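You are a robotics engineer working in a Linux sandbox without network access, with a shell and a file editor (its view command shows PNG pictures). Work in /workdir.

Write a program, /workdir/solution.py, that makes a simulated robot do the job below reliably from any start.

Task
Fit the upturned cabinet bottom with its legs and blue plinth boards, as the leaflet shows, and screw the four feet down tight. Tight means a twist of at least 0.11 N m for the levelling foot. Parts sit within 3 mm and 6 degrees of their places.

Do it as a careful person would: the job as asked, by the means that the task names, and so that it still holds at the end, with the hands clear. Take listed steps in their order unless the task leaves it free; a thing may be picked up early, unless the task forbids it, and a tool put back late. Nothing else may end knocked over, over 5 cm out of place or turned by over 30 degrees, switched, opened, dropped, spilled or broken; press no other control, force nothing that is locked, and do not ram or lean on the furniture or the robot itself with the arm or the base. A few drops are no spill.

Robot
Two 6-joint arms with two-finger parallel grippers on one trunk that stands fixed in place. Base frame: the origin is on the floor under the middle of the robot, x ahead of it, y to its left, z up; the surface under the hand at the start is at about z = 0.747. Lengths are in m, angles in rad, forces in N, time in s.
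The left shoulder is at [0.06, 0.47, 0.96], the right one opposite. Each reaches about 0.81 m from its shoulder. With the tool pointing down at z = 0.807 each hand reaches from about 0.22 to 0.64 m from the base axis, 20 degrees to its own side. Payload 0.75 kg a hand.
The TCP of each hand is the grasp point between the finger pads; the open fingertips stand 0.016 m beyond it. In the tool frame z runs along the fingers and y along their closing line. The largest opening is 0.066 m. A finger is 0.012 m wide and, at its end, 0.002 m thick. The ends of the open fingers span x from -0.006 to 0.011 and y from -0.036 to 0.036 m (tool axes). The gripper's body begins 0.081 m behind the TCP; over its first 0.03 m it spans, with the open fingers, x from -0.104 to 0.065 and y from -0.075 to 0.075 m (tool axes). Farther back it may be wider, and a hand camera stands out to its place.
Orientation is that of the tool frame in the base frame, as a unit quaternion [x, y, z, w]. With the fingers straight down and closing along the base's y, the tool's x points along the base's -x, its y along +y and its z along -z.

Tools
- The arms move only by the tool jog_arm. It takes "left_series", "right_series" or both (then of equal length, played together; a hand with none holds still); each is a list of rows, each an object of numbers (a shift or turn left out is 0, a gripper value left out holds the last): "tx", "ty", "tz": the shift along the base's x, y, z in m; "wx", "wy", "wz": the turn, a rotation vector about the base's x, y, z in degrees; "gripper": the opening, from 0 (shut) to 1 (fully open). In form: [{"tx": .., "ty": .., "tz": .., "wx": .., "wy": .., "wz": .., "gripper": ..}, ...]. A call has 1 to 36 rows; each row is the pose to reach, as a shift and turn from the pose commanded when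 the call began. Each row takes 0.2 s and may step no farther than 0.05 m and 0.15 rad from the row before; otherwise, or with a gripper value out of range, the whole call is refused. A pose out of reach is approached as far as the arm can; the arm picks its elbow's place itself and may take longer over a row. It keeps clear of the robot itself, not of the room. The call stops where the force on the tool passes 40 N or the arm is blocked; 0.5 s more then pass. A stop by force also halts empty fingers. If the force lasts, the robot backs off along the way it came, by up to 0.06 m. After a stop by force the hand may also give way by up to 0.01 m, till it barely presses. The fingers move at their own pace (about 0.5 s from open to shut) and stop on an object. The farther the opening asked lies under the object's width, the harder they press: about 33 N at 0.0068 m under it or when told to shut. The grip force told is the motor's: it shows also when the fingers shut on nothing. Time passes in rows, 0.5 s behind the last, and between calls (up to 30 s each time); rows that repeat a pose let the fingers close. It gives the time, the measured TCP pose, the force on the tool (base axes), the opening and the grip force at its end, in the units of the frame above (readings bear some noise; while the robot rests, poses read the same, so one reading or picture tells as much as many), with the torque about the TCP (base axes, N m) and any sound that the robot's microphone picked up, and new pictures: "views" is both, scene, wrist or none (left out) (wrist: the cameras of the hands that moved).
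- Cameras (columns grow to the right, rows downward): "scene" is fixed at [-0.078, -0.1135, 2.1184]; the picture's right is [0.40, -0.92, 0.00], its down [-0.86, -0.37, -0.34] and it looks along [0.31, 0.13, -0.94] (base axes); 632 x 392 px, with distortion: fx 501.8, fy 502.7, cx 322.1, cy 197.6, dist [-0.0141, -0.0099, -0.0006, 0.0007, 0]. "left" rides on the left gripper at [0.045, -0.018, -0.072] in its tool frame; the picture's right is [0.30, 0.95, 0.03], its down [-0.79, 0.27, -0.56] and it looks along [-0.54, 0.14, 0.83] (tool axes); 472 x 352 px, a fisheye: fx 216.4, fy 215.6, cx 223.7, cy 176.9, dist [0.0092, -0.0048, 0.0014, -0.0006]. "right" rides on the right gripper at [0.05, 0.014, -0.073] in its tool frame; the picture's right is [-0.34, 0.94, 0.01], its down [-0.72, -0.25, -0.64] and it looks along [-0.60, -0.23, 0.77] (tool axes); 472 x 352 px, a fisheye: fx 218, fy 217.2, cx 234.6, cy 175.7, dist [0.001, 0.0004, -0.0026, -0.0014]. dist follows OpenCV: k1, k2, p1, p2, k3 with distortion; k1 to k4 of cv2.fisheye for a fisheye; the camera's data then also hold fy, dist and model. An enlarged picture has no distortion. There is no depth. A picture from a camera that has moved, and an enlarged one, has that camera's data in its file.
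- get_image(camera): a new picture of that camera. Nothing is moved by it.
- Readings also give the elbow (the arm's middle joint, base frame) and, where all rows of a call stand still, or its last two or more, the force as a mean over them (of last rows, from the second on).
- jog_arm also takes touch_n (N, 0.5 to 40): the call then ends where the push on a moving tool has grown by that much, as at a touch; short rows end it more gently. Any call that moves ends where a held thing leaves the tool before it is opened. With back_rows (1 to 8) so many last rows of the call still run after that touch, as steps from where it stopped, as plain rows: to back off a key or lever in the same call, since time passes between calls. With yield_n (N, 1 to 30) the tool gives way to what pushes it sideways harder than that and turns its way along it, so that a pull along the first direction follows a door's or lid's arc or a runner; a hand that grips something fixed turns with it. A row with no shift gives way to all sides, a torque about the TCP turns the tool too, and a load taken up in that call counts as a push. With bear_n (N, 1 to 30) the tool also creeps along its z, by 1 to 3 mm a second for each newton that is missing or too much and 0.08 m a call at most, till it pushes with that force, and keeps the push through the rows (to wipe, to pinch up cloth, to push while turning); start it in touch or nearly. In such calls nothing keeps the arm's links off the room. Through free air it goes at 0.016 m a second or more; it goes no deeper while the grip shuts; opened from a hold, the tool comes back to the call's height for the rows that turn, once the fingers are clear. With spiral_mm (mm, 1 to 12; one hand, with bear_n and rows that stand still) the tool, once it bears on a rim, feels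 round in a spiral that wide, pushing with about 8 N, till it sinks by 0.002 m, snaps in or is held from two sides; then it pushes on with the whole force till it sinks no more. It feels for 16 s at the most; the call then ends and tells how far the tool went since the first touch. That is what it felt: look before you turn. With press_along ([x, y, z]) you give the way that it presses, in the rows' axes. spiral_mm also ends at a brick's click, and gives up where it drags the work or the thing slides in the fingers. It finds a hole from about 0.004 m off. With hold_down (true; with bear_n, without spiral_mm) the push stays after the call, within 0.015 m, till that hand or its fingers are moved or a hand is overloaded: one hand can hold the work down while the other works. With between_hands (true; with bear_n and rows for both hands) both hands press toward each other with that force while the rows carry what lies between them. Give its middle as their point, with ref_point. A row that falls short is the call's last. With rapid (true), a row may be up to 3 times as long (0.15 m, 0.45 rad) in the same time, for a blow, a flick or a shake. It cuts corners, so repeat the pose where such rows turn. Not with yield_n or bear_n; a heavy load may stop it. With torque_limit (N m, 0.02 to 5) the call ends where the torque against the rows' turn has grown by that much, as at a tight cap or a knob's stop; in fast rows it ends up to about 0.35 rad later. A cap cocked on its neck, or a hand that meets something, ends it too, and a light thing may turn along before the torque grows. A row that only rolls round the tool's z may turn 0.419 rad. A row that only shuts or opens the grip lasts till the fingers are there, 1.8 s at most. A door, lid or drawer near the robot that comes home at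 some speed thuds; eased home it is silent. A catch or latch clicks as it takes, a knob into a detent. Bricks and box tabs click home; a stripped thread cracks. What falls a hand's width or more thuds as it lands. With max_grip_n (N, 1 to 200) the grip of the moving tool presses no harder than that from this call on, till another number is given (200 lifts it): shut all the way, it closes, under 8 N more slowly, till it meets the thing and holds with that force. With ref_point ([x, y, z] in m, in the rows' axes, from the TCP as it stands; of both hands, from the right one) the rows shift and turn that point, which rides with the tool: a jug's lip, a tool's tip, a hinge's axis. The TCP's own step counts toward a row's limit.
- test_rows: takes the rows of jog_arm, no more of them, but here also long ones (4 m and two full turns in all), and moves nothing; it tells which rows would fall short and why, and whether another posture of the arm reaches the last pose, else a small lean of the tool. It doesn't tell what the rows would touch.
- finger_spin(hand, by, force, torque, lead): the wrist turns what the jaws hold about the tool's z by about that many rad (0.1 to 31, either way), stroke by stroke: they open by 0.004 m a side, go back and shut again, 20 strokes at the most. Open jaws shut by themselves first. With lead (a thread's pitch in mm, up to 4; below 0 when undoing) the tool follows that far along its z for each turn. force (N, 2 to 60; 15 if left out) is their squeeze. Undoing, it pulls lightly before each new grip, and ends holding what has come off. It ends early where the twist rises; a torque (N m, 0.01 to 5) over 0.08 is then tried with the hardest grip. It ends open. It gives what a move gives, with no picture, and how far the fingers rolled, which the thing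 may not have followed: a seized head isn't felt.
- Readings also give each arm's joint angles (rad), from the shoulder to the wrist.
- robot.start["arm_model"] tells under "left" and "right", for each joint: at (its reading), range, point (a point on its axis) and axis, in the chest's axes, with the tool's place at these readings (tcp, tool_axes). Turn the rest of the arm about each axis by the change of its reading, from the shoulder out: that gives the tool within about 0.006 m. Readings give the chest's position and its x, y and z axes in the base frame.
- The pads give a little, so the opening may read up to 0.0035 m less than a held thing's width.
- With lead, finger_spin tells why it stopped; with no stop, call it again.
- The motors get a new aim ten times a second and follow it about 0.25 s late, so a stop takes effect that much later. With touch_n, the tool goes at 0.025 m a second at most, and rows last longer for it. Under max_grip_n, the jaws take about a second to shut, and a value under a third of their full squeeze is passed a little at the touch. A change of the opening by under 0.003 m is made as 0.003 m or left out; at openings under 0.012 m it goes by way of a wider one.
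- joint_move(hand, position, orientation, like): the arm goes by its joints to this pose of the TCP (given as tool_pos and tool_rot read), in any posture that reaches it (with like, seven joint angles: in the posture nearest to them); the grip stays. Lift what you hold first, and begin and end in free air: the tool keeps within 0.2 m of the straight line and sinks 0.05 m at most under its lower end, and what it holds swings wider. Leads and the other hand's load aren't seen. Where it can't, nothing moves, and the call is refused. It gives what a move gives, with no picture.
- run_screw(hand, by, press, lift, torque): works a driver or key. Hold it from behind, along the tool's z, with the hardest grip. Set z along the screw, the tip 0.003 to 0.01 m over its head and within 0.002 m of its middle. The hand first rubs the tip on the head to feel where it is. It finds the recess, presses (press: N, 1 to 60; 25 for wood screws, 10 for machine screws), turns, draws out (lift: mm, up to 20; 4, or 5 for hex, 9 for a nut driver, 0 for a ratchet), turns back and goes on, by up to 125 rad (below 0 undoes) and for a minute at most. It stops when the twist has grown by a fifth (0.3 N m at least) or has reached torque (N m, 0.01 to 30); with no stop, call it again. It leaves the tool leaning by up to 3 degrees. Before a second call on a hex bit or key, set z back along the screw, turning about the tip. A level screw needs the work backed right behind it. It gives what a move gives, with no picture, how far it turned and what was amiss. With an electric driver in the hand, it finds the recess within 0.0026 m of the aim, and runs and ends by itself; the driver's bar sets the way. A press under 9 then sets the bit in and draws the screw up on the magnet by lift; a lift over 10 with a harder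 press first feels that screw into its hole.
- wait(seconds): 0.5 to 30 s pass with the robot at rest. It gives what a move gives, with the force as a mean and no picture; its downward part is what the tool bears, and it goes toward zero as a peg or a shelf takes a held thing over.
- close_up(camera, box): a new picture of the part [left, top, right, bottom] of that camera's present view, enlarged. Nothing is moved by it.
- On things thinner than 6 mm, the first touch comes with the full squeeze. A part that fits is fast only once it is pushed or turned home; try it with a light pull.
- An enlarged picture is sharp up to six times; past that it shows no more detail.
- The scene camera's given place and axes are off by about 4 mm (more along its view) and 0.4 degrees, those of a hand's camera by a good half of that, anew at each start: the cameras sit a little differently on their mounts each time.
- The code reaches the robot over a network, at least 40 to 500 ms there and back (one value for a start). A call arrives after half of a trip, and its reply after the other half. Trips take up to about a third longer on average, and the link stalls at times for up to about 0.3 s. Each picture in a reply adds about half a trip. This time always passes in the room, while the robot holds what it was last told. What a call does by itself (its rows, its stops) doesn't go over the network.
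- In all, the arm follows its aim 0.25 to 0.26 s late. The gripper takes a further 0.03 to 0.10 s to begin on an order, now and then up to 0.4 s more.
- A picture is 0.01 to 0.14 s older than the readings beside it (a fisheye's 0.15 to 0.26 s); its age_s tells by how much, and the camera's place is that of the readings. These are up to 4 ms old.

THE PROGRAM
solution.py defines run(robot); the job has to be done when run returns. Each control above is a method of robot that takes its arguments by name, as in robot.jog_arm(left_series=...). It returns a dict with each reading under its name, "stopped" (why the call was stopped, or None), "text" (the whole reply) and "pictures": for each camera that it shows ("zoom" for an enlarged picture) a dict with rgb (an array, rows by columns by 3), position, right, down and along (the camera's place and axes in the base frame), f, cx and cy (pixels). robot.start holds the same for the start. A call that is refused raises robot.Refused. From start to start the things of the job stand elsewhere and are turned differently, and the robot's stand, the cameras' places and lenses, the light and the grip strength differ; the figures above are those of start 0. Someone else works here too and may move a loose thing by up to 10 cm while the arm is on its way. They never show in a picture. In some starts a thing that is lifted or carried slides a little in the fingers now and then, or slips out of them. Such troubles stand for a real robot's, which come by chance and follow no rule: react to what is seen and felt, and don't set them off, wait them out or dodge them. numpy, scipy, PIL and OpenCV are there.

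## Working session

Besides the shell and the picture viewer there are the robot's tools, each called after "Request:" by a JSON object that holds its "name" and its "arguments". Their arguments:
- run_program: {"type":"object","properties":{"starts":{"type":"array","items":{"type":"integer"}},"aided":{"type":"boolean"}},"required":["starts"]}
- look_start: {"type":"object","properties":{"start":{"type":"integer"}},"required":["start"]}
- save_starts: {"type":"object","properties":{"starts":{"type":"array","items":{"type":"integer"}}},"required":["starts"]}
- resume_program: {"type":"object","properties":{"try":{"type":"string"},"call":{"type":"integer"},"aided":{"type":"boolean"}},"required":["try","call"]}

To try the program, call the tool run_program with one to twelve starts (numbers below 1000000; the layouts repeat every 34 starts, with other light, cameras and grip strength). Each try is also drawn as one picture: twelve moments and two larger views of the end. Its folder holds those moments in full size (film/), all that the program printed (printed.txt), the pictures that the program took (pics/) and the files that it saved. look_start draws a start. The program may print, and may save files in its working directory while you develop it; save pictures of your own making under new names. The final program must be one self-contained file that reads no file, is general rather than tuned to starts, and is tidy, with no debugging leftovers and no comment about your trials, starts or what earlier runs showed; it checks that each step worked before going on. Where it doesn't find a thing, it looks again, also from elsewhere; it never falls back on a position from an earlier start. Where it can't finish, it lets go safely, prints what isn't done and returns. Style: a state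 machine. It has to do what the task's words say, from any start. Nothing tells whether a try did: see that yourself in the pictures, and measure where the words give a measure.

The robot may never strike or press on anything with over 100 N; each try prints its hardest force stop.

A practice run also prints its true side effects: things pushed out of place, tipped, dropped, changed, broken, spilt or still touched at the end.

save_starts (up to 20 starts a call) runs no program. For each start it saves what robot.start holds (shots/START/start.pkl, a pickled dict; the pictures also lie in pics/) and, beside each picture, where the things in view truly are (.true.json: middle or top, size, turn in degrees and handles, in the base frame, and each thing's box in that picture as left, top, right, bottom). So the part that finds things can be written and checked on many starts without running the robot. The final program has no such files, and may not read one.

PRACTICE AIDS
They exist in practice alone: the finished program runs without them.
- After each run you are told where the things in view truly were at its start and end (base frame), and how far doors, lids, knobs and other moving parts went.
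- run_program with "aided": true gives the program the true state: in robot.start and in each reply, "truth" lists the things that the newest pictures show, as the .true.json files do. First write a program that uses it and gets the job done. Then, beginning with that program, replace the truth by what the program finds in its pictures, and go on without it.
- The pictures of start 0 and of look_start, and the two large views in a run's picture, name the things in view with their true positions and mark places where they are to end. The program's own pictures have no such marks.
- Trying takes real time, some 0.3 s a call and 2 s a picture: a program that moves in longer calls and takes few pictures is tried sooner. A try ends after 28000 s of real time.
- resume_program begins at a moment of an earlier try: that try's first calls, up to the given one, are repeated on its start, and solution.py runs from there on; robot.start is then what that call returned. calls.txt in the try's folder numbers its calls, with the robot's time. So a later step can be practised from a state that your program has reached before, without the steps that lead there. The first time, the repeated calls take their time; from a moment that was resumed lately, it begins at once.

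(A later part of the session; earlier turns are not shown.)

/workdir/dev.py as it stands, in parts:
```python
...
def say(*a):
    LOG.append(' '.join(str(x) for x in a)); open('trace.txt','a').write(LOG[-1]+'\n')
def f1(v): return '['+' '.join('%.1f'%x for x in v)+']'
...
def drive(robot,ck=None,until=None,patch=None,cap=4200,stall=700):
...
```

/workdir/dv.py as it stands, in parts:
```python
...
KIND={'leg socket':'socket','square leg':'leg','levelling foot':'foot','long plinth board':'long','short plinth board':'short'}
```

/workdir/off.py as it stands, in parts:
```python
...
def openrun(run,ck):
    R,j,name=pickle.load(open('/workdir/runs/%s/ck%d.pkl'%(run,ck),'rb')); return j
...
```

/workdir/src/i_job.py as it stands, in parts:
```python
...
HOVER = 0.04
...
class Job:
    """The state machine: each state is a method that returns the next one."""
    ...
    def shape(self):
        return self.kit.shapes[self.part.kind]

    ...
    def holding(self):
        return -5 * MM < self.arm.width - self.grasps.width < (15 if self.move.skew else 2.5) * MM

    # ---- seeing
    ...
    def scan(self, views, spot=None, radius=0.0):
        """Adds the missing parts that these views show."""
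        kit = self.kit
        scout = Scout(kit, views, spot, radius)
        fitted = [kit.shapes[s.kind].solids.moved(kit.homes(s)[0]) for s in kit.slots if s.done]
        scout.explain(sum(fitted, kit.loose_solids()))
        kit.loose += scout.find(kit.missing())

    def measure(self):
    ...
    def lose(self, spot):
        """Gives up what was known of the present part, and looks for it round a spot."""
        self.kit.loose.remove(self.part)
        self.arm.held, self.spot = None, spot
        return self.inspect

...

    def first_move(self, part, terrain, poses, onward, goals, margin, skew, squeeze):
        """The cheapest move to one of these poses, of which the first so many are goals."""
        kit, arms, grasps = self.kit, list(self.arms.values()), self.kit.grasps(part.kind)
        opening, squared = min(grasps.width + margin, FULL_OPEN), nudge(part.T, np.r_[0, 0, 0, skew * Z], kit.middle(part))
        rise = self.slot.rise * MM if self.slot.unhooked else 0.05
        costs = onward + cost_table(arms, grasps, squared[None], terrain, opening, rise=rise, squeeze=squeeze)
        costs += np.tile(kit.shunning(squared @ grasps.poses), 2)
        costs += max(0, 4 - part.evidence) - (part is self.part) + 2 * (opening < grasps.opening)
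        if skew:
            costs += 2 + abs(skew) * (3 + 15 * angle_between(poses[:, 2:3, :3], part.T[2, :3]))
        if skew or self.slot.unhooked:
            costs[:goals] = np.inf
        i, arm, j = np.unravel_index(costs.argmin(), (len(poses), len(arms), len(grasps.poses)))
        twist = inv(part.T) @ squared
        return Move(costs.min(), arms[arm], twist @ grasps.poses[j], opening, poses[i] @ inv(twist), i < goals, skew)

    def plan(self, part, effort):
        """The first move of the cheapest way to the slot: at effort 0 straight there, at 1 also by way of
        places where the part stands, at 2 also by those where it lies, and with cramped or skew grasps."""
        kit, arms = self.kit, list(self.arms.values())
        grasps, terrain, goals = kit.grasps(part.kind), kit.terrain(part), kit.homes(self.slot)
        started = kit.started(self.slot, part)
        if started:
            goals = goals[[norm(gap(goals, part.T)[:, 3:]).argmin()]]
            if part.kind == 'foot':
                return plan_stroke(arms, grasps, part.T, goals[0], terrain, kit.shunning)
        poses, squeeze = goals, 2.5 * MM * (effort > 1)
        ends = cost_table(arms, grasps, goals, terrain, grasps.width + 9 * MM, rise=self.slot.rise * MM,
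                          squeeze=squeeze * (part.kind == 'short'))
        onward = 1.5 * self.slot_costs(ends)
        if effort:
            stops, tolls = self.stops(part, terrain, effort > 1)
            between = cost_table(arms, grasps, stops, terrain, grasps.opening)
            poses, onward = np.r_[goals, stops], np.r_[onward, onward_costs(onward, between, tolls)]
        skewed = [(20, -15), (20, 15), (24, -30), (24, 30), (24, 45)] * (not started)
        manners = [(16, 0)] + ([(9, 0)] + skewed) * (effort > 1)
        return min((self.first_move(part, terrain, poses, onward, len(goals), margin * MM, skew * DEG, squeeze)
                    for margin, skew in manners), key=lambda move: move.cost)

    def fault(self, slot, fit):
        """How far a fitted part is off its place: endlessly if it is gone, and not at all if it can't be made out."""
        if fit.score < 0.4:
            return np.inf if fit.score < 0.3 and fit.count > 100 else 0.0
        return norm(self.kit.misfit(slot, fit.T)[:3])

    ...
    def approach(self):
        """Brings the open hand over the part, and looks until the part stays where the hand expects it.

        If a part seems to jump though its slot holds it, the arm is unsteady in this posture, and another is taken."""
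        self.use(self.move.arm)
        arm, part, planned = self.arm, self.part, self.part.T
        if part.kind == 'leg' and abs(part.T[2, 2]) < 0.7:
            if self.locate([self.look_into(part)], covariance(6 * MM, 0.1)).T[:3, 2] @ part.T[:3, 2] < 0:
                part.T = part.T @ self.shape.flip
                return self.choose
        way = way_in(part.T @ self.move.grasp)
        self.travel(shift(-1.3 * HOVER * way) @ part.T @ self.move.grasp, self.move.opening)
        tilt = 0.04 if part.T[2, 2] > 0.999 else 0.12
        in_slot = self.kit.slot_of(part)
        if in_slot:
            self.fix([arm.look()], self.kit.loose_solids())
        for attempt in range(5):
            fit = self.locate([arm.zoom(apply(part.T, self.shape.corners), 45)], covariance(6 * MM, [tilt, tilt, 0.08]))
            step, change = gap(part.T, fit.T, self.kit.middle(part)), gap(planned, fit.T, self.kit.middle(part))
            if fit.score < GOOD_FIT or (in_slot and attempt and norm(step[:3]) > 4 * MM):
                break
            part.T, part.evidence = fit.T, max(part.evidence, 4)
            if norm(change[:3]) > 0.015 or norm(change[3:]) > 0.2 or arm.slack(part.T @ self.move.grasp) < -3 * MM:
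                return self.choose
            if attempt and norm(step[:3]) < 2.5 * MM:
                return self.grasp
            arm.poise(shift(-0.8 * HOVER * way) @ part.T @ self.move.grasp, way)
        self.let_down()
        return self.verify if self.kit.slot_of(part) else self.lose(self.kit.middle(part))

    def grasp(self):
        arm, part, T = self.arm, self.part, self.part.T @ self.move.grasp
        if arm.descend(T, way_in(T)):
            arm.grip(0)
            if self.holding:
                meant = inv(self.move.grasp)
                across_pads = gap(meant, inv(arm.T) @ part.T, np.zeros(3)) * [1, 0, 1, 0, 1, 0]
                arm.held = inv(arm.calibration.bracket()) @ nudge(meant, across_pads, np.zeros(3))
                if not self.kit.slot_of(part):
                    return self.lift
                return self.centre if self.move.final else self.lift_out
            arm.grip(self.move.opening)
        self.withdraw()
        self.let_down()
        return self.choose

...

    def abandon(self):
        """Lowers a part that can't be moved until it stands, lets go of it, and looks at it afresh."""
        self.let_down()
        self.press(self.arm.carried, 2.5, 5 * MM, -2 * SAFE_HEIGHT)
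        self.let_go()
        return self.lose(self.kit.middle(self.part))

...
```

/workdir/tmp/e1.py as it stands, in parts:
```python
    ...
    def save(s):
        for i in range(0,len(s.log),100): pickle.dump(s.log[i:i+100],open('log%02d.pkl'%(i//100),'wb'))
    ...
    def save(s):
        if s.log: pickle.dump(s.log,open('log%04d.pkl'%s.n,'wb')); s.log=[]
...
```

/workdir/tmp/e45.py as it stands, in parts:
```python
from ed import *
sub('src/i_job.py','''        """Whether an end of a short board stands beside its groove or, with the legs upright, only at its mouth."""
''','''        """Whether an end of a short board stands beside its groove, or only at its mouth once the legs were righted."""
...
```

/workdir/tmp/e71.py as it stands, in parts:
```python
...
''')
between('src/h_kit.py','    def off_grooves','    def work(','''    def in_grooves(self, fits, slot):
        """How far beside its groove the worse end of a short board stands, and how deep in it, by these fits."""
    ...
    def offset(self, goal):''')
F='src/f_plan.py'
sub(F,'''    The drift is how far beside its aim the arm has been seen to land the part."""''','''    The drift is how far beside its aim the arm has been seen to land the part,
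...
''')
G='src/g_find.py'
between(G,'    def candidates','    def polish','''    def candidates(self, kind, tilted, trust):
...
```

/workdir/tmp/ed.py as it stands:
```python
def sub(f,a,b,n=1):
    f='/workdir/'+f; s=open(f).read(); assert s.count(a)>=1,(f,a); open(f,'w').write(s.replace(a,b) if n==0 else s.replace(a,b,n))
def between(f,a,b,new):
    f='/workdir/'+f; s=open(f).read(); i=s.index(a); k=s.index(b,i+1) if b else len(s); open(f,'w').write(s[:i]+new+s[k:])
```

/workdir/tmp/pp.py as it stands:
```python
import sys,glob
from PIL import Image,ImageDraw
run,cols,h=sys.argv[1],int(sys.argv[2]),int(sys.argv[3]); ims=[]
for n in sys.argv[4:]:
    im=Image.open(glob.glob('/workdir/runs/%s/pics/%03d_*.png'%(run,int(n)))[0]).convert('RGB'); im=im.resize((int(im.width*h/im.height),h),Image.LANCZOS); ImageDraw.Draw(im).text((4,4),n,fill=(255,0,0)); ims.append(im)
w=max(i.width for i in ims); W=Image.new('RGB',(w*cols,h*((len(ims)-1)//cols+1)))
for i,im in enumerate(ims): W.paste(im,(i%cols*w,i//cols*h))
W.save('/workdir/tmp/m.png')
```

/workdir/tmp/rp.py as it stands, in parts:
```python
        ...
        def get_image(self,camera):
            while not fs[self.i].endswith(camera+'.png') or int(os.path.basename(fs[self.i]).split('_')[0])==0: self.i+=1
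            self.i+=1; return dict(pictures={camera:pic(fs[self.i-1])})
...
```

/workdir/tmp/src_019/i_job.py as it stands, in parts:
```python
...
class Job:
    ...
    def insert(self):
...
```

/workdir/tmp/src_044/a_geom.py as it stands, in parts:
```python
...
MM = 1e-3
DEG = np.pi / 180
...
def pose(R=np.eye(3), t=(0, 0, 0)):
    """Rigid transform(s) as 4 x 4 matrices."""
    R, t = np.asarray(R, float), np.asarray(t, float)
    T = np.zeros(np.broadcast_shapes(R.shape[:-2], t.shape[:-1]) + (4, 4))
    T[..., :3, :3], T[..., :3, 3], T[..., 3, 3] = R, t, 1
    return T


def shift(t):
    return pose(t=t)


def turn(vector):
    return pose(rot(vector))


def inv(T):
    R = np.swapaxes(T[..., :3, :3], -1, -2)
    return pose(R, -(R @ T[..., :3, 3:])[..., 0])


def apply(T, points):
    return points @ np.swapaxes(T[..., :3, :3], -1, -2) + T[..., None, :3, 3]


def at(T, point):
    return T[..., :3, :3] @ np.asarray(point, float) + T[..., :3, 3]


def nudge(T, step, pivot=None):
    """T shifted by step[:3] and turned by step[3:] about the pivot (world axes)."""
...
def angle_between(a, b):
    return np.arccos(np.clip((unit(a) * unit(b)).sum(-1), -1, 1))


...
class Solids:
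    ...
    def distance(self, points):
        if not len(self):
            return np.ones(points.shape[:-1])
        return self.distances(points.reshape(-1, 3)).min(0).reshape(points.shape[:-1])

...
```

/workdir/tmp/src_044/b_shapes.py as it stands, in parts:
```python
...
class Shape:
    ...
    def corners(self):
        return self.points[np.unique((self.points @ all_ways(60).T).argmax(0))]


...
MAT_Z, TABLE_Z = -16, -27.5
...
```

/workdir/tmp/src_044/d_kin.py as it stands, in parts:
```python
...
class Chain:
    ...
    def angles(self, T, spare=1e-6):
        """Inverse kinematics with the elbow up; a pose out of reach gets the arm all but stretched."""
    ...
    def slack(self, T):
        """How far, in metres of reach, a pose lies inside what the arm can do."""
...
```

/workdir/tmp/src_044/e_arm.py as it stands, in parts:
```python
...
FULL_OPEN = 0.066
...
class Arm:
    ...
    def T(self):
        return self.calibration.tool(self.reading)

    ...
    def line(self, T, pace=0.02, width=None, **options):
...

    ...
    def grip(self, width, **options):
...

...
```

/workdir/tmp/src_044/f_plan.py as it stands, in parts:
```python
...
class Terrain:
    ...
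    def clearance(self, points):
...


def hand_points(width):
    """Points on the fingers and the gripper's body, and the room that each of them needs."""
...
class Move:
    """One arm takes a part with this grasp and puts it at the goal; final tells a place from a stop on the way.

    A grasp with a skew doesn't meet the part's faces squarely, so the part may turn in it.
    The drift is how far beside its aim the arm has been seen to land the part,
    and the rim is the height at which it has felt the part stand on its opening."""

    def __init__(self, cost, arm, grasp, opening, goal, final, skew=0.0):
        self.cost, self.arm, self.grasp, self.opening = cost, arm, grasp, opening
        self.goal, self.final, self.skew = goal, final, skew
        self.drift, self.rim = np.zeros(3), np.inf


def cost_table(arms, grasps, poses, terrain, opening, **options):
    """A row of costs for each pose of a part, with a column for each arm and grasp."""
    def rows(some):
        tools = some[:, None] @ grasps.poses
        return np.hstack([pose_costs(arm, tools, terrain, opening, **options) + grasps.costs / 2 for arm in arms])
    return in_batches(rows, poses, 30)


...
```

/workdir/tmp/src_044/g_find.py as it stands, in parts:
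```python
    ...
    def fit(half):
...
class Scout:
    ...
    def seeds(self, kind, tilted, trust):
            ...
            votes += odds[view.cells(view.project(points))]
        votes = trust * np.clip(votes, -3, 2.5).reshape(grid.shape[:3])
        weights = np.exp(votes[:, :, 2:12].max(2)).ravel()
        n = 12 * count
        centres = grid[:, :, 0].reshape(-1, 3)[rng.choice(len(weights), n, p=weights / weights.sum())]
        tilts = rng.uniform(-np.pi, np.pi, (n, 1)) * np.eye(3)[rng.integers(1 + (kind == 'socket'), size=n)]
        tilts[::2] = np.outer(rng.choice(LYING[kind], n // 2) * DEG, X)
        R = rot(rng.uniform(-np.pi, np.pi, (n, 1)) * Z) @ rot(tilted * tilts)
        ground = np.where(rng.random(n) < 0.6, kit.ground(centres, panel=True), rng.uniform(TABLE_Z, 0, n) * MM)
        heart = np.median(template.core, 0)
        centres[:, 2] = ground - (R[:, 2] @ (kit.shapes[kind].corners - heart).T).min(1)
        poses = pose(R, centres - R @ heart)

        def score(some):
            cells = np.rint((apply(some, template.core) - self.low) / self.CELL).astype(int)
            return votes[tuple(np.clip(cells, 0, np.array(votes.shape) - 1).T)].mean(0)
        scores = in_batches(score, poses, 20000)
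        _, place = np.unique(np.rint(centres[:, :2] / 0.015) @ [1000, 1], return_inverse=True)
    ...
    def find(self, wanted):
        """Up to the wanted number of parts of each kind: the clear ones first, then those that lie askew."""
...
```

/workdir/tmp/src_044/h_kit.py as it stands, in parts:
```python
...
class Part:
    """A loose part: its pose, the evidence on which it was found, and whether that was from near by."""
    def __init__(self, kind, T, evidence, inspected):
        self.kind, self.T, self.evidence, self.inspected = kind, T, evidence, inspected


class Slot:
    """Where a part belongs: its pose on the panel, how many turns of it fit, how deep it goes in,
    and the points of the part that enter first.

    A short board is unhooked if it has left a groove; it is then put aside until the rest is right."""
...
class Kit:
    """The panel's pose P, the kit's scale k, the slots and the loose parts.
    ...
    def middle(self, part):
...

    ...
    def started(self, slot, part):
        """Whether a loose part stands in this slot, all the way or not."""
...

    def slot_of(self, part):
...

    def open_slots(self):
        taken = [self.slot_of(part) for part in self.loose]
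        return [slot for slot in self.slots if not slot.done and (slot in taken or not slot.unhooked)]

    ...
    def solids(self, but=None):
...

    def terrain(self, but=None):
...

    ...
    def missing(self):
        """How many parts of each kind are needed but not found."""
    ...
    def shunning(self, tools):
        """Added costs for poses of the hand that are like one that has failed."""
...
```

```bash
cd /workdir; ls runs/041_start66 | grep -v jpg | tr '\n' ' ' | cut -c1-900; echo; ls runs/041_start66/pics 2>/dev/null | grep png | awk -F_ '$1>=500 && $1<=580' | tr '\n' ' '; cat devlog.py; cat off.py | head -40; cat src/d_kin.py | sed -n 1,85p
```

```text
asm_src.py calls.txt ck108.pkl ck120.pkl ck137.pkl ck148.pkl ck166.pkl ck179.pkl ck198.pkl ck208.pkl ck22.pkl ck225.pkl ck230.pkl ck240.pkl ck258.pkl ck269.pkl ck289.pkl ck299.pkl ck311.pkl ck33.pkl ck336.pkl ck353.pkl ck371.pkl ck384.pkl ck405.pkl ck418.pkl ck43.pkl ck439.pkl ck454.pkl ck465.pkl ck487.pkl ck500.pkl ck506.pkl ck522.pkl ck53.pkl ck536.pkl ck573.pkl ck579.pkl ck584.pkl ck63.pkl ck75.pkl ck86.pkl ck97.pkl film film.png pics printed.txt solution.py trace.txt 

500_zoom.png 502_zoom.png 507_left.png 508_zoom.png 510_left.png 511_zoom.png 516_left.png 517_zoom.png 530_left.png 531_zoom.png 536_zoom.png 540_zoom.png 546_right.png 549_right.png 551_right.png 553_zoom.png 555_zoom.png 560_right.png 561_zoom.png 573_zoom.png 576_zoom.png import pickle,glob,sys,types,os,time
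def build():
    src=''.join(open(f).read() for f in sorted(glob.glob('/workdir/src/[a-z]_*.py')))
    open('asm_src.py','w').write(src)
    m=types.ModuleType('asm'); sys.modules['asm']=m
    exec(compile(src,os.path.abspath('asm_src.py'),'exec'),m.__dict__); return m
class Logged:
    """robot wrapper: counts calls, keeps replies, survives pickling"""
    real=None
    def __init__(s,robot): Logged.real=robot; s.start=robot.start; s.Refused=robot.Refused; s.n=0; s.log=[]; s.truth=robot.start.get('truth')
    def __getstate__(s): return {'n':s.n}
    def __setstate__(s,d): s.__dict__.update(d); s.log=[]; s.start=Logged.real.start if Logged.real else None; s.Refused=Logged.real.Refused if Logged.real else Exception; s.truth=None
    def __getattr__(s,name):
        if name.startswith('__'): raise AttributeError(name)
        def f(**k):
            r=getattr(Logged.real,name)(**k); s.n+=1
            s.log.append((s.n,name,k,r)); s.truth=r.get('truth',s.truth)
            if len(s.log)>=40: s.save()
            return r
        return f
    def save(s):
        if s.log: pickle.dump(s.log,open('log%04d.pkl'%s.n,'wb')); s.log=[]
def checkpoint(obj,n): pickle.dump(obj,open(f'ck{n}.pkl','wb'))
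import sys,os; sys.path.insert(0,'/workdir'); os.chdir('/workdir/tmp')
from dev import *
def openrun(run,ck):
    R,j,name=pickle.load(open('/workdir/runs/%s/ck%d.pkl'%(run,ck),'rb')); return j
_logs={}
def log(run):
    if run not in _logs: _logs[run]={n:(name,k,r) for f in sorted(glob.glob('/workdir/runs/%s/log*.pkl'%run)) for n,name,k,r in pickle.load(open(f,'rb'))}
    return _logs[run]
def views_at(j,run,n):
    L=log(run); ns=[n]
    while L[ns[0]-1][0]!='jog_arm': ns.insert(0,ns[0]-1)
    a=j.arm=j.arms[L[n][1]['camera']]; a._absorb(L[ns[0]-1][2])
    vs=[a._view(list(L[i][2]['pictures'].values())[0]) for i in ns]
    return vs
import re,glob
def cks(run): return sorted(int(re.findall(r'ck(\d+)',f)[0]) for f in glob.glob('/workdir/runs/%s/ck*.pkl'%run))
def at_call(run,n):
    j=openrun(run,max(c for c in cks(run) if c<=n)); return j,views_at(j,run,n)
def oldjob(s):
    """survey of an old run, with the present code"""
    d=sorted(glob.glob('/workdir/runs/01[789]_start%d/job.pkl'%s))[-1]; old=load(d)
    class Fake: start=load('/workdir/shots/%d/start.pkl'%(s%34))
    j=Job(Fake); j.kit.settle(old.kit.P,old.kit.k); j.views=old.views; j.surveys=9; j.hunts=99; j.sightings=old.sightings
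    for k,a in j.arms.items():
        c=old.arms[k].calibration; a.calibration.mount,a.calibration.state,a.calibration.spread=c.mount,c.state,c.spread
    c=d.replace('job','loose2')
    if os.path.exists(c) and not os.environ.get('FRESH'): j.kit.loose,j.kit.obstacles=load(c)
    else: j.kit.obstacles=find_leaflet(j.kit,j.views); j.scan(j.views); pickle.dump((j.kit.loose,j.kit.obstacles),open(c,'wb'))
    for p in j.kit.loose: p.inspected=True
    return j


# ---------------------------------------------------------------- the arms' kinematics

class Chain:
    """One arm. Its angles are heading, shoulder lift, elbow bend, forearm roll, wrist bend and spin."""

    SOFTNESS = np.array([3.2, 3.2, 2.4, 14, 9.5, 14]) * 1e-3

    def __init__(self, model, chest):
        points = np.array(model['point']) + chest
        self.shoulder = points[1]
        self.upper = norm(points[3] - points[1])
        self.fore = norm(points[5] - points[3])
        self.hand = norm(np.array(model['tcp']) + chest - points[5])
        self.reach = self.upper + self.fore - 7 * MM
        self.low = np.array([-2.6, 0.17, 0.0, -1.9, 0.3, -2.95])
        self.high = np.array([2.6, 2.6, 2.6, 1.9, 2.1, 2.95])

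    def wrist(self, T):
        return T[..., :3, 3] - self.hand * T[..., :3, 2]

    def angles(self, T, spare=1e-6):
        """Inverse kinematics with the elbow up; a pose out of reach gets the arm all but stretched."""
        w = self.wrist(T) - self.shoulder
        a, b = self.upper, self.fore
        d = np.clip(norm(w), 0.05, a + b - spare)
        head = heading(w)
        bend = np.arccos((d * d - a * a - b * b) / (2 * a * b))
        lift = np.arctan2(w[..., 2], norm(w[..., :2])) + np.arctan2(b * np.sin(bend), a + b * np.cos(bend))
        forearm = rot(head[..., None] * Z) @ rot((bend - lift)[..., None] * Y)
        M = np.swapaxes(forearm, -1, -2) @ T[..., :3, :3]
        pitch = np.arccos(np.clip(M[..., 0, 2], -1, 1))
        roll = np.arctan2(M[..., 1, 2], -M[..., 2, 2])
        spin = np.arctan2(M[..., 0, 1], -M[..., 0, 0])
        return np.stack([head, lift, bend, roll, pitch, spin], -1)

    def links(self, q):
        """The frames at the six joints, their axes, and the tool's pose."""
        q = np.asarray(q, float)
        frames, axes = [], []
        T = shift(self.shoulder)
        for i, (length, axis) in enumerate(((0, Z), (0, -Y), (self.upper, Y), (self.fore, X), (0, Y), (0, X))):
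            T = T @ shift(length * X) @ turn(q[..., i, None] * axis)
            frames.append(T)
            axes.append(T[..., :3, :3] @ axis)
        return np.stack(frames, -3), np.stack(axes, -2), T @ shift(self.hand * X) @ turn(np.pi / 2 * Y)

    def tool(self, q):
        return self.links(q)[2]

    def sag(self, q):
        """How far the arm's own weight pulls each joint from its command."""
        frames, axes, T = self.links(q)
        joints = frames[..., :3, 3]
        masses = ((0.8, 1, (joints[..., 1, :] + joints[..., 2, :]) / 2),
                  (0.6, 2, (joints[..., 2, :] + joints[..., 3, :]) / 2),
                  (0.9, 5, at(T, (-0.01, 0, -0.11))))
        torque = sum(mass * (np.arange(6) <= last) * (np.cross(p[..., None, :] - joints, -9.8 * Z) * axes).sum(-1)
                     for mass, last, p in masses)
        return torque * self.SOFTNESS

    def levers(self, T, point):
        """How a point of the tool moves with each joint."""
        frames, axes, T = self.links(self.angles(T))
        return np.cross(axes, at(T, point) - frames[:, :3, 3])

    def slack(self, T):
        """How far, in metres of reach, a pose lies inside what the arm can do."""
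        q = self.angles(T)
        limits = 0.2 * np.minimum(q - self.low, self.high - q)[..., [0, 1, 3, 4, 5]].min(-1)
        wrist = self.wrist(T)
        distance, off_trunk = norm(wrist - self.shoulder), norm(wrist * [1, 0.5, 0]) - 0.17
        return np.min([self.reach - distance, distance - 0.2, off_trunk, limits], 0)


def slide(distance):
    """The covariance of a thing that has slid about so far on level ground."""
    return distance ** 2 * covariance([1, 1, 0.07], [0.27, 0.27, 3.3])


class Calibration:
    """Kalman filter for what lies between an arm's readings and the world that the cameras see.

    The state holds the joints' offsets, the pose of the stand, that of the camera on its
```

```bash
cd /workdir; python tmp/pp.py 041_start66 3 450 546 549 551; cp tmp/m.png tmp/m1.png;  python tmp/pp.py 045_start141 3 450 529 533 536; python -c "
from PIL import Image
a=Image.open('tmp/m1.png');b=Image.open('tmp/m.png');W=Image.new('RGB',(a.width,900));W.paste(a,(0,0));W.paste(b,(0,450));W.save('tmp/m.png')"; sed -n 478,486p runs/045_start141/calls.txt; sed -n 500,510p runs/041_start66/calls.txt; tail -3 runs/041_start66/calls.txt; ls runs/*/ -d | wc -l; df -h /workdir | tail -1
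```

```text
478 818.5 s jog_arm
479 819.8 s jog_arm
480 821.3 s jog_arm
481 823.6 s jog_arm
482 826.5 s jog_arm
483 827.7 s wait
484 827.9 s get_image
485 832.1 s jog_arm
486 833.3 s wait
500 816.4 s jog_arm
501 818.8 s jog_arm
502 818.9 s get_image
503 822.8 s jog_arm
504 822.8 s get_image
505 826.6 s jog_arm
506 826.7 s get_image
507 842.5 s jog_arm
508 842.6 s close_up
509 844.7 s jog_arm
510 844.8 s close_up
588 981.8 s get_image
589 985.9 s jog_arm
590 986.0 s get_image
132
/dev/vda        252G   42G   40G  52% /
```

View /workdir/tmp/m.png

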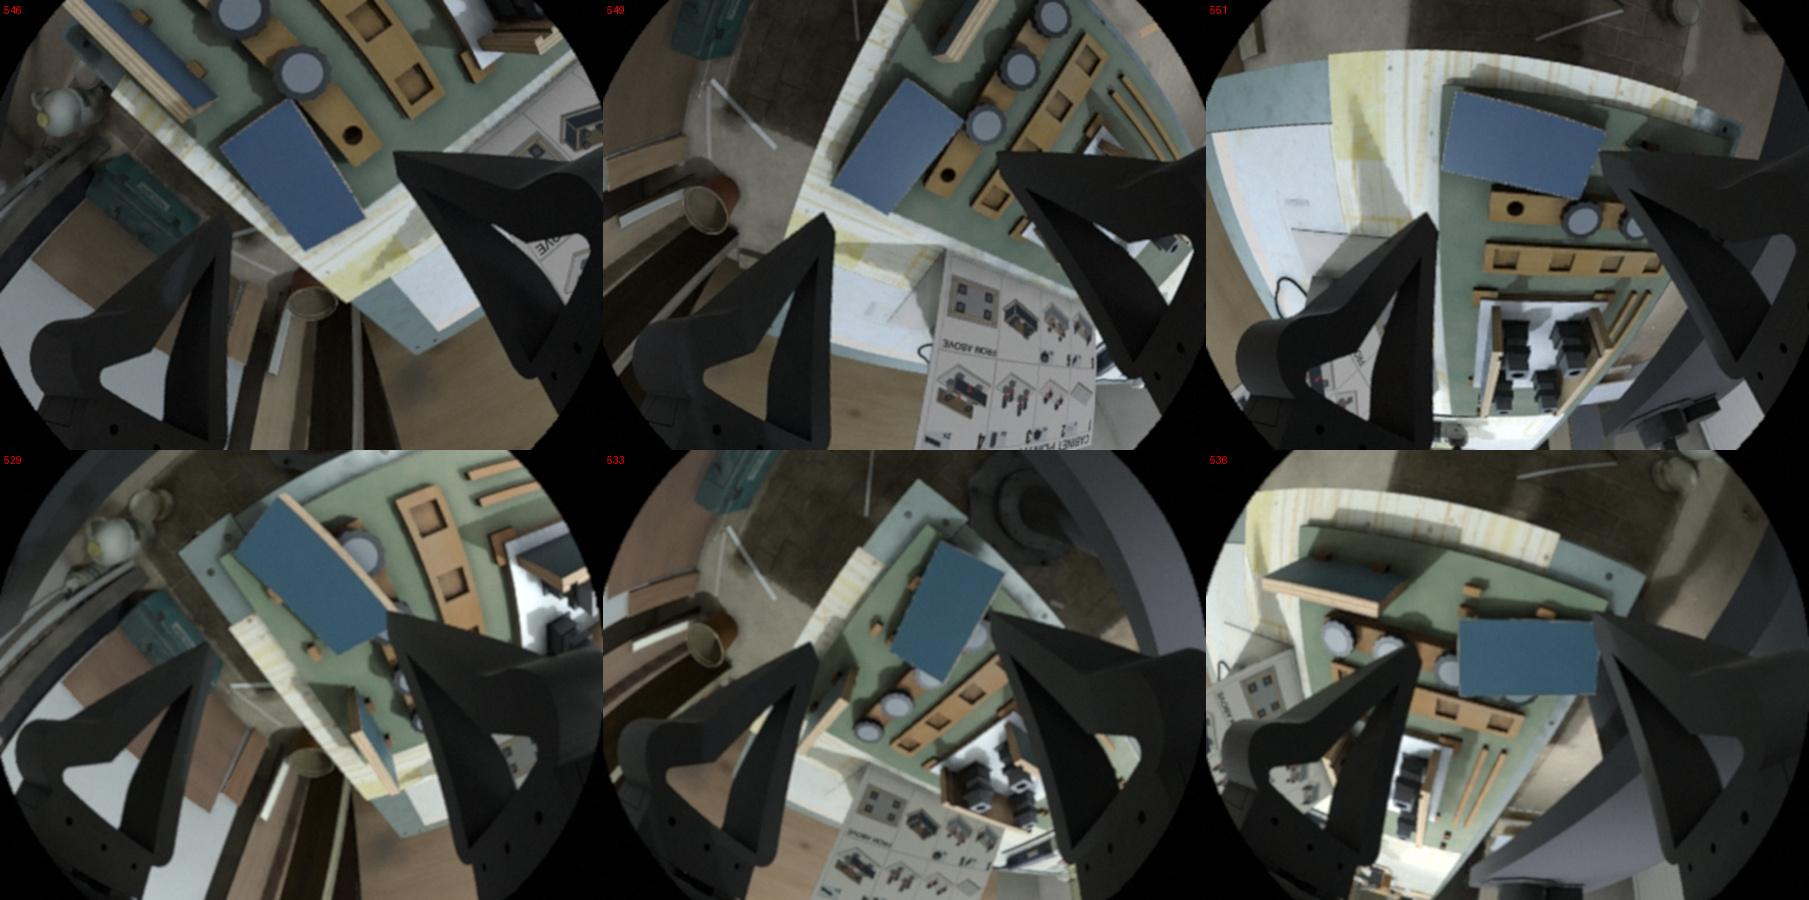

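```bash
cd /workdir; cp -r src tmp/src_045; cd tmp; cat > e46.py <<'E'
from ed import *
sub('src/f_plan.py','''    A grasp with a skew doesn't meet the part's faces squarely, so the part may turn in it.
''','''    A grasp with a skew doesn't meet the part's faces squarely; the part may turn in it, as far as the twist.
''')
sub('src/f_plan.py','''goal, final, skew=0.0):''','''goal, final, skew=0.0, twist=None):''')
sub('src/f_plan.py','''        self.goal, self.final, self.skew = goal, final, skew
''','''        self.goal, self.final, self.skew, self.twist = goal, final, skew, twist
''')
sub('src/f_plan.py','''def cost_table(''','''def skew_grasps(part, shape):
    """Ways to take a part askew: the jaws' margin, the skew, and the part's pose in its own frame once it is square.

    A fallen board is taken by a long edge, with one finger under it; other parts are met off their sides."""
    if not part.fallen:
        return [(margin * MM, skew * DEG, nudge(pose(), np.r_[0, 0, 0, skew * DEG * part.T[2, :3]], shape.middle))
                for margin, skew in ((20, -15), (20, 15), (24, -30), (24, 30), (24, 45))]
    ways, top = [], shape.corners[:, 2].max()
    for side, skew in itertools.product([pose()] + [shape.flip] * (part.kind == 'short'), np.arange(15, 46, 10) * DEG):
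        up = np.sign((part.T @ side)[2, 1])
        twist = shift(top * Z - up * 6 * MM * Y) @ turn(-up * skew * X) @ shift((8 * MM - top) * Z + up * 15 * MM * Y)
        ways.append((30 * MM, skew, side @ twist))
    return ways


def cost_table(''')
sub('src/h_kit.py','''        self.kind, self.T, self.evidence, self.inspected = kind, T, evidence, inspected
''','''        self.kind, self.T, self.evidence, self.inspected = kind, T, evidence, inspected

    @property
    def fallen(self):
        """Whether it is a board that lies on a face."""
        return self.kind in ('long', 'short') and abs(self.T[2, 1]) > 0.5
''')
between('src/i_job.py','    def first_move(','    def plan(','''    def first_move(self, part, terrain, poses, onward, goals, squeeze, margin, skew, twist):
        """The cheapest move to one of these poses, of which the first so many are goals."""
        kit, arms, grasps = self.kit, list(self.arms.values()), self.kit.grasps(part.kind)
        opening, squared = min(grasps.width + margin, FULL_OPEN), part.T @ twist
        path = squared @ shift(np.outer([0, HOVER] if part.fallen else [0], Z))
        rise = self.slot.rise * MM if self.slot.unhooked else 0.05
        costs = onward + cost_table(arms, grasps, path, terrain, opening, rise=rise, squeeze=squeeze).max(0)
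        costs += np.tile(kit.shunning(squared @ grasps.poses), 2)
        costs += max(0, 4 - part.evidence) - (part is self.part) + 2 * (opening < grasps.opening)
        if skew:
            costs += 2 + abs(skew) * (3 + 15 * (not part.fallen) * angle_between(poses[:, 2:3, :3], part.T[2, :3]))
        if skew or self.slot.unhooked:
            costs[:goals] = np.inf
        i, arm, j = np.unravel_index(costs.argmin(), (len(poses), len(arms), len(grasps.poses)))
        return Move(costs.min(), arms[arm], twist @ grasps.poses[j], opening, poses[i] @ inv(twist), i < goals, skew, twist)

''')
between('src/i_job.py','        skewed = [(20, -15)','    def fault(','''        manners = [(16 * MM, 0, pose())]
        if effort > 1:
            manners += [(9 * MM, 0, pose())] + skew_grasps(part, kit.shapes[part.kind]) * (not started)
        return min((self.first_move(part, terrain, poses, onward, len(goals), squeeze, *manner) for manner in manners),
                   key=lambda move: move.cost)

''')
sub('src/i_job.py','''        return -5 * MM < self.arm.width - self.grasps.width < (15 if self.move.skew else 2.5) * MM
''','''        excess = 2.5 if not self.move.skew else 25 if self.part.fallen else 15
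        return -5 * MM < self.arm.width - self.grasps.width < excess * MM
''')
sub('src/i_job.py','''                if not self.kit.slot_of(part):
                    return self.lift
''','''                if not self.kit.slot_of(part):
                    return self.pry if part.fallen else self.lift
''')
sub('src/i_job.py','''    def abandon(self):''','''    def pry(self):
        """Raises the edge of a fallen board, so that the board swings in line with the pads."""
        arm, move, start = self.arm, self.move, self.arm.T
        for rise in (0.025, 0.05):
            arm.line(shift(rise * Z) @ start, 0.004, 0, free=False)
        arm.held = arm.held @ move.twist
        self.move = Move(move.cost, arm, inv(move.twist) @ move.grasp, self.grasps.opening, move.goal @ move.twist, move.final)
        return self.abandon if arm.width > self.grasps.width + 2.5 * MM else self.carry

    def abandon(self):''')
# fitted parts are never taken for loose ones
sub('src/h_kit.py','''    def open_slots(self):''','''    def is_fitted(self, part):
        """Whether what was taken for a loose part is one that is fitted already."""
        return any(slot.done and self.started(slot, part) for slot in self.slots)

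    def open_slots(self):''')
sub('src/i_job.py','''        kit.loose += scout.find(kit.missing())
''','''        kit.loose += [part for part in scout.find(kit.missing()) if not kit.is_fitted(part)]
''')
sub('src/i_job.py','''            part.T, part.evidence = fit.T, max(part.evidence, 4)
''','''            part.T, part.evidence = fit.T, max(part.evidence, 4)
            if self.kit.is_fitted(part):
                break
''')
sub('src/g_find.py','''        ground = np.where(rng.random(n) < 0.6, kit.ground(centres, panel=True), rng.uniform(TABLE_Z, 0, n) * MM)
''','''        perch = 18 * (tilted and self.close)
        ground = np.where(rng.random(n) < 0.6, kit.ground(centres, panel=True), rng.uniform(TABLE_Z, perch, n) * MM)
''')
E
python e46.py; cd ..; grep -n "def nudge" -A14 src/a_geom.py
cat >> dev.py <<'E'

def fall(robot,kind='short',seed=0,rounds=3,**kw):
    """practice only: lets a board fall, and has the state machine fetch it"""
    S=dict(n=0,drop=True); rng=np.random.default_rng(seed+int(robot.start['left_tool_pos'][0]*1e4))
    def tr(j):
        return '; '.join('%s t%d'%(f1(np.array(t['centre'])*1e3),t['tilt']) for t in robot.get_image(camera='scene')['truth'] if KIND.get(t['name'])==kind)
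    carry=Job.carry
    def carry_(j):
        if not S['drop']: return carry(j)
        S['drop']=False; S['n']+=1; S['t']=0; a=j.arm
        a.line(nudge(a.T,np.r_[rng.normal(size=2)*[.008,.02],0.025,0,0,0])@turn(rng.choice([-1,1])*0.3*X),0.01); a.grip(0.05); a.line(shift(0.03*Z)@a.T)
        say('    DROPPED',tr(j)); return j.lose(a.T[:3,3])
    carry_.__name__='carry'; Job.carry=carry_
    def until(j,name):
        kit=j.kit
        if name=='choose':
            if 'first' not in S:
                S['first']=1; kit.slots.sort(key=lambda s:s.kind!=kind)
                ps=[p for p in kit.loose if p.kind==kind]; p=ps[rng.integers(2)]; kit.shapes['x']=kit.shapes[kind]; p.kind='x'; kit.slots.remove(kit.slots[0])
                miss=Kit.missing
                def m2(self):
                    l=self.loose; self.loose=[p for p in l if p.kind!='x']; r=miss(self); self.loose=l; return r
                Kit.missing=m2
                so=Kit.slot_of; Kit.slot_of=lambda self,p:(p.kind=='x') or so(self,p)
        if name=='grasp' and not S['drop'] and not j.part.fallen:
            print('up',S['n'],tr(j)); say('    UP',tr(j)); S['drop']=True
            return S['n']>=rounds
        if name in('pry','set_down'): say('    TRUTH',tr(j),'w %.1f'%(j.arm.width*1e3))
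        if name=='hunt': print('stuck',S['n'],tr(j)); return True
    return drive(robot,until=until,**kw)
E
cat > tmp/q81.py <<'E'
import sys; sys.path.insert(0,'/workdir')
from off import *
j=openrun('041_start66',506); kit=j.kit
for s in kit.slots: s.__dict__.setdefault('unhooked',False)
kit.__dict__.setdefault('bumps',[])
p=[p for p in kit.loose if p.fallen][0]; print(kit.P[:3,3],kit.k,at(inv(kit.P),kit.middle(p))/kit.k*1e3)
for dz in (0,.008,.016):
    q=Part('short',shift(dz*Z)@p.T,7,True); t=time.time(); m=j.plan(q,2); T=q.T@m.grasp
    print(dz,m.cost,m.arm.side,m.skew/DEG,m.opening,'tool z',T[:3,2],'y',T[:3,1],'%.1fs'%(time.time()-t))
    pts=hand_points(m.opening)[0]; d=kit.shapes['short'].solids.distance(apply(m.grasp,pts))
    print('  clear',d[pts[:,1]>0].min()*1e3,d[pts[:,1]<0].min()*1e3,'tips',apply(m.grasp,np.array([(3e-3,s*m.opening/2,.016) for s in(-1,1)]))*1e3)
E
cd tmp; python q81.py
```

```text
60:def nudge(T, step, pivot=None):
61-    """T shifted by step[:3] and turned by step[3:] about the pivot (world axes)."""
62-    step = np.asarray(step, float)
63-    pivot = T[..., :3, 3] if pivot is None else pivot
64-    Q = rot(step[..., 3:])
65-    arm = (Q @ (T[..., :3, 3] - pivot)[..., None])[..., 0]
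66-    return pose(Q @ T[..., :3, :3], pivot + arm + step[..., :3])
67-
68-
69-def gap(A, B, pivot=None):
70-    """The step for which nudge(A, step, pivot) is B."""
71-    pivot = A[..., :3, 3] if pivot is None else pivot
72-    D = B @ inv(A)
73-    moved = (D[..., :3, :3] @ pivot[..., None])[..., 0] + D[..., :3, 3]
74-    return np.concatenate([moved - pivot, rotvec(D[..., :3, :3])], -1)
[0.44 0.14 0.77] 0.9951443730513222 [-332.23  -65.7     1.53]
0 inf left 0.0 0.027901926701693815 tool z [ 0.74 -0.68 -0.02] y [ 0.01  0.03 -1.  ] 1.2s
  clear 8.0 8.0 tips [[ -7.79  13.95  48.24]
 [ -7.79 -13.95  48.24]]
0.008 inf left 0.0 0.027901926701693815 tool z [ 0.74 -0.68 -0.02] y [ 0.01  0.03 -1.  ] 1.2s
  clear 8.0 8.0 tips [[ -7.79  13.95  48.24]
 [ -7.79 -13.95  48.24]]
0.016 inf left 0.0 0.027901926701693815 tool z [ 0.74 -0.68 -0.02] y [ 0.01  0.03 -1.  ] 1.2s
  clear 8.0 8.0 tips [[ -7.79  13.95  48.24]
 [ -7.79 -13.95  48.24]]
```

```bash
cd /workdir/tmp; cat >> q81.py <<'E'
g=kit.grasps('short'); terr=kit.terrain(p); pts,needs=hand_points(g.width+.03)
for margin,skew,tw in skew_grasps(q,kit.shapes['short']):
    tools=q.T@tw@g.poses; j0=np.argmin(g.costs+g.poses[:,2,2]); T=tools[j0]
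    d=kit.shapes['short'].solids.distance(apply(tw@g.poses[j0],pts))
    room=(terr.clearance(apply(tools,pts))-needs).min(1); ok=(-tools[:,2,2]>.47)&(abs(tools[:,2,1])<.8)
    print('%.0f'%(skew/DEG),'z',T[:3,2],'clear %.1f %.1f'%(d[pts[:,1]>0].min()*1e3,d[pts[:,1]<0].min()*1e3),'tips',(apply(tw@g.poses[j0],np.array([(3e-3,s*.021,.016) for s in(-1,1)]))*1e3)[:,1:].ravel(),'ok',ok.sum(),'room',(room[ok].max()*1e3 if ok.any() else 0),[ (a.slack(tools[ok]).max().round(3) if ok.any() else 0) for a in j.arms.values()], j.arms['right'].chain.angles(T))
E
python q81.py | tail -8
```

```text
15 z [-0.21 -0.93 -0.29] clear 6.9 18.2 tips [ 24.21  43.03 -16.36  53.9 ] ok 0 room 0 [0, 0] [ 0.81 -0.14  0.   -0.87  2.45  0.65]
25 z [-0.2  -0.87 -0.45] clear 6.9 13.2 tips [ 19.18  38.18 -18.88  55.93] ok 0 room 0 [0, 0] [ 0.8  -0.1   0.   -0.72  2.36  0.74]
35 z [-0.18 -0.78 -0.6 ] clear 6.9 7.4 tips [ 13.38  34.28 -21.02  58.37] ok 130 room 3.0572355642266893 [np.float64(-0.001), np.float64(0.024)] [ 0.78 -0.06  0.   -0.59  2.26  0.8 ]
45 z [-0.15 -0.67 -0.73] clear 6.9 1.0 tips [  7.    31.45 -22.7   61.15] ok 152 room 5.233347593928161 [np.float64(-0.0), np.float64(0.051)] [ 0.76 -0.03  0.   -0.47  2.15  0.85]
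15 z [ 0.21  0.95 -0.23] clear 18.2 6.9 tips [-16.36  15.47  24.21  26.34] ok 0 room 0 [0, 0] [ 0.16  0.55  1.73  1.84  1.22 -1.17]
25 z [ 0.2   0.9  -0.39] clear 13.2 6.9 tips [-18.88  13.43  19.18  31.18] ok 0 room 0 [0, 0] [ 0.19  0.64  1.74  1.75  1.03 -1.06]
35 z [ 0.18  0.82 -0.55] clear 7.4 6.9 tips [-21.02  10.99  13.38  35.08] ok 0 room 0 [0, 0] [ 0.23  0.71  1.73  1.6   0.85 -0.89]
45 z [ 0.16  0.71 -0.68] clear 1.0 6.9 tips [-22.7    8.22   7.    37.91] ok 152 room 13.078140258789062 [np.float64(-0.177), np.float64(0.112)] [ 0.29  0.76  1.69  1.38  0.71 -0.64]
```

```bash
cd /workdir/tmp; cat > e47.py <<'E'
from ed import *
between('src/f_plan.py','    ways, top = [], shape','def cost_table(','''    ways, top = [], shape.corners[:, 2].max()
    for side, skew in itertools.product([pose()] + [shape.flip] * (part.kind == 'short'), np.arange(10, 51, 5) * DEG):
        up, span = np.sign((part.T @ side)[2, 1]), 18 * MM * (1 + np.sin(skew)) / np.cos(skew)
        hinge = shift(top * Z - up * 6 * MM * Y) @ turn(-up * skew * X)
        ways.append((span - 6 * MM, skew, side @ hinge @ shift((8 * MM - top) * Z + up * (span / 2 - 3 * MM) * Y)))
    return ways


''')
E
python e47.py; cat > q82.py <<'E'
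import sys; sys.path.insert(0,'/workdir')
from off import *
j=openrun('041_start66',506); kit=j.kit
for s in kit.slots: s.__dict__.setdefault('unhooked',False)
kit.__dict__.setdefault('bumps',[])
p=[p for p in kit.loose if p.fallen][0]; T0=p.T
for dz in (0,.008,.016):
    q=p; q.T=shift(dz*Z)@T0; t=time.time(); m=j.plan(q,2); T=q.T@m.grasp
    print(dz,m.cost,m.arm.side,m.skew/DEG,m.opening,'tool z',T[:3,2],'y',T[:3,1],'%.1fs'%(time.time()-t))
    pts=hand_points(m.opening)[0]; d=kit.shapes['short'].solids.distance(apply(m.grasp,pts))
    print('  clear',d[pts[:,1]>0].min()*1e3,d[pts[:,1]<0].min()*1e3,'tips',(apply(m.grasp,np.array([(3e-3,s*m.opening/2,.016) for s in(-1,1)]))*1e3).ravel())
E
python q82.py
```

```text
0 inf left 0.0 0.027901926701693815 tool z [ 0.74 -0.68 -0.02] y [ 0.01  0.03 -1.  ] 1.1s
  clear 8.0 8.0 tips [ -7.79  13.95  48.24  -7.79 -13.95  48.24]
0.008 11.596270561187646 right 50.0 0.05535652025187701 tool z [ 0.14  0.65 -0.74] y [0.16 0.73 0.67] 1.1s
  clear 13.170370940186013 6.563616295173515 tips [  0.   -16.46   1.01   0.    19.12  43.42]
0.016 9.595762248487793 right 50.0 0.05535652025187701 tool z [ 0.14  0.65 -0.74] y [0.16 0.73 0.67] 1.1s
  clear 6.3094475864922535 6.853412754244501 tips [  0.   -23.32   6.77   0.    12.26  49.17]
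```

```bash
cd /workdir/tmp; python - <<'E'
from ed import *
sub('src/i_job.py','''        excess = 2.5 if not self.move.skew else 25 if self.part.fallen else 15
        return -5 * MM < self.arm.width - self.grasps.width < excess * MM
''','''        widest = self.move.opening - 5 * MM if self.move.skew else self.grasps.width + 2.5 * MM
        return self.grasps.width - 5 * MM < self.arm.width < widest
''')
E
cd ..; printf "import sys; sys.path.insert(0,'/workdir')\nfrom dev import *\ndef run(robot):\n    fall(robot,cap=700,stall=700)\n" > solution.py
```

```text
(no output)
```

Request:
{"name": "run_program", "arguments": {"starts": [66,141], "aided": true}}

```text
start 66: the program ran to its end; ended at 139 s after 54 calls; force stops 0; side effects: none; picture: runs/046_start66/film.png
truly, at the start (base frame, m): leg socket middle [0.31, 0.284, 0.776], turned 79.0 degrees; square leg middle [0.288, -0.044, 0.794], turned 85.0 degrees; leg socket middle [0.3, 0.203, 0.776], turned 90.0 degrees; square leg middle [0.559, 0.128, 0.792], turned -102.0 degrees; leg socket middle [0.315, 0.119, 0.776], turned -3.0 degrees; square leg middle [0.419, -0.056, 0.794], turned 85.0 degrees; leg socket middle [0.291, 0.023, 0.776], turned 88.0 degrees; square leg middle [0.561, 0.023, 0.792], turned -82.0 degrees; long plinth board middle [0.416, 0.353, 0.792], turned -12.0 degrees; short plinth board middle [0.31, -0.186, 0.792], turned -6.0 degrees; long plinth board middle [0.472, 0.488, 0.792], turned 164.0 degrees; short plinth board middle [0.476, -0.178, 0.792], turned 177.0 degrees; levelling foot middle [0.282, -0.116, 0.775], turned 99.0 degrees; levelling foot middle [0.347, -0.122, 0.775], turned -16.0 degrees; levelling foot middle [0.413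, -0.128, 0.775], turned 57.0 degrees; levelling foot middle [0.41, -0.226, 0.771], turned 173.0 degrees
truly, at the end (base frame, m): leg socket middle [0.31, 0.284, 0.776], turned 79.0 degrees; square leg middle [0.288, -0.044, 0.794], turned 85.0 degrees; leg socket middle [0.3, 0.203, 0.776], turned 90.0 degrees; square leg middle [0.559, 0.128, 0.792], turned -102.0 degrees; leg socket middle [0.315, 0.119, 0.776], turned -3.0 degrees; square leg middle [0.419, -0.056, 0.794], turned 85.0 degrees; leg socket middle [0.291, 0.023, 0.776], turned 88.0 degrees; square leg middle [0.561, 0.023, 0.792], turned -82.0 degrees; long plinth board middle [0.416, 0.353, 0.792], turned -12.0 degrees; short plinth board middle [0.311, -0.189, 0.776], turned -4.0 degrees; long plinth board middle [0.472, 0.488, 0.792], turned 164.0 degrees; short plinth board middle [0.476, -0.178, 0.792], turned 177.0 degrees; levelling foot middle [0.282, -0.116, 0.775], turned 99.0 degrees; levelling foot middle [0.347, -0.122, 0.775], turned -16.0 degrees; levelling foot middle [0.413, -0.128, 0.775], turned 57.0 degrees; levelling foot middle [0.41, -0.226, 0.771], turned 173.0 degrees
stuck 1 [311.0 -189.0 776.0] t90; [476.0 -178.0 792.0] t0
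0 done; reviews 0 real 158

start 141: the program ran to its end; ended at 144 s after 54 calls; force stops 0; side effects: none; picture: runs/046_start141/film.png
truly, at the start (base frame, m): leg socket middle [0.288, 0.23, 0.786], turned 34.0 degrees; square leg middle [0.338, -0.079, 0.804], turned 95.0 degrees; leg socket middle [0.31, 0.152, 0.786], turned -84.0 degrees; square leg middle [0.402, -0.074, 0.804], turned 1.0 degrees; leg socket middle [0.311, 0.093, 0.786], turned -81.0 degrees; square leg middle [0.585, -0.125, 0.802], turned -17.0 degrees; leg socket middle [0.333, 0.024, 0.786], turned -24.0 degrees; square leg middle [0.53, -0.063, 0.804], turned 7.0 degrees; long plinth board middle [0.398, 0.331, 0.802], turned 7.0 degrees; short plinth board middle [0.383, -0.212, 0.802], turned -175.0 degrees; long plinth board middle [0.403, 0.495, 0.802], turned 9.0 degrees; short plinth board middle [0.54, -0.199, 0.802], turned -175.0 degrees; levelling foot middle [0.344, -0.149, 0.784], turned 83.0 degrees; levelling foot middle [0.408, -0.143, 0.784], turned -166.0 degrees; levelling foot middle [0.472, -0.138, 0.784], turned 125.0 degrees; levelling foot middle [0.535, -0.133, 0.784], turned -111.0 degrees
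truly, at the end (base frame, m): leg socket middle [0.288, 0.23, 0.786], turned 34.0 degrees; square leg middle [0.338, -0.079, 0.804], turned 95.0 degrees; leg socket middle [0.31, 0.152, 0.786], turned -84.0 degrees; square leg middle [0.402, -0.074, 0.804], turned 1.0 degrees; leg socket middle [0.311, 0.093, 0.786], turned -81.0 degrees; square leg middle [0.585, -0.125, 0.802], turned -17.0 degrees; leg socket middle [0.333, 0.024, 0.786], turned -24.0 degrees; square leg middle [0.53, -0.063, 0.804], turned 7.0 degrees; long plinth board middle [0.398, 0.331, 0.802], turned 7.0 degrees; short plinth board middle [0.397, -0.266, 0.768], turned -174.0 degrees; long plinth board middle [0.403, 0.495, 0.802], turned 9.0 degrees; short plinth board middle [0.54, -0.199, 0.802], turned -175.0 degrees; levelling foot middle [0.344, -0.149, 0.784], turned 83.0 degrees; levelling foot middle [0.408, -0.143, 0.784], turned -166.0 degrees; levelling foot middle [0.472, -0.138, 0.784], turned 125.0 degrees; levelling foot middle [0.535, -0.133, 0.784], turned -111.0 degrees
stuck 1 [397.0 -266.0 768.0] t108; [540.0 -199.0 802.0] t0
0 done; reviews 0 real 140
```

```bash
cd /workdir; for d in runs/046*; do echo == $d; sed -n '/DROPPED/,$p' $d/trace.txt | grep -v "see work\|hover\|^CHOOSE" | cut -c1-170 | head -70; done
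```

```text
== runs/046_start141
    DROPPED [397.0 -266.0 768.0] t108; [540.0 -199.0 802.0] t0
INSPECT #43 t=119 real=116 
     see panel 0.95 80 [-0.9 0.4 -0.2 -0.0 0.1 0.0] #46
     see panel 0.87 112 [-0.4 -1.0 -1.1 -0.1 0.0 0.1] #49
     see panel 0.66 244 [1.3 -0.3 -0.2 0.0 0.0 -0.1] #52
    found {'short': 1} short 7.3 (396,-263,769) t70
HUNT #52 t=136 real=136 
== runs/046_start66
    DROPPED [311.0 -189.0 776.0] t90; [476.0 -178.0 792.0] t0
INSPECT #43 t=116 real=134 
     see panel 0.94 63 [0.3 -0.3 -0.2 -0.0 0.0 -0.0] #46
     see panel 0.82 312 [-0.2 -1.0 -0.9 -0.0 0.1 0.0] #49
     see panel 0.97 52 [1.6 0.1 0.4 0.0 -0.1 -0.1] #52
    found {'short': 1} short 8.0 (313,-185,776) t79
HUNT #52 t=131 real=154 
```

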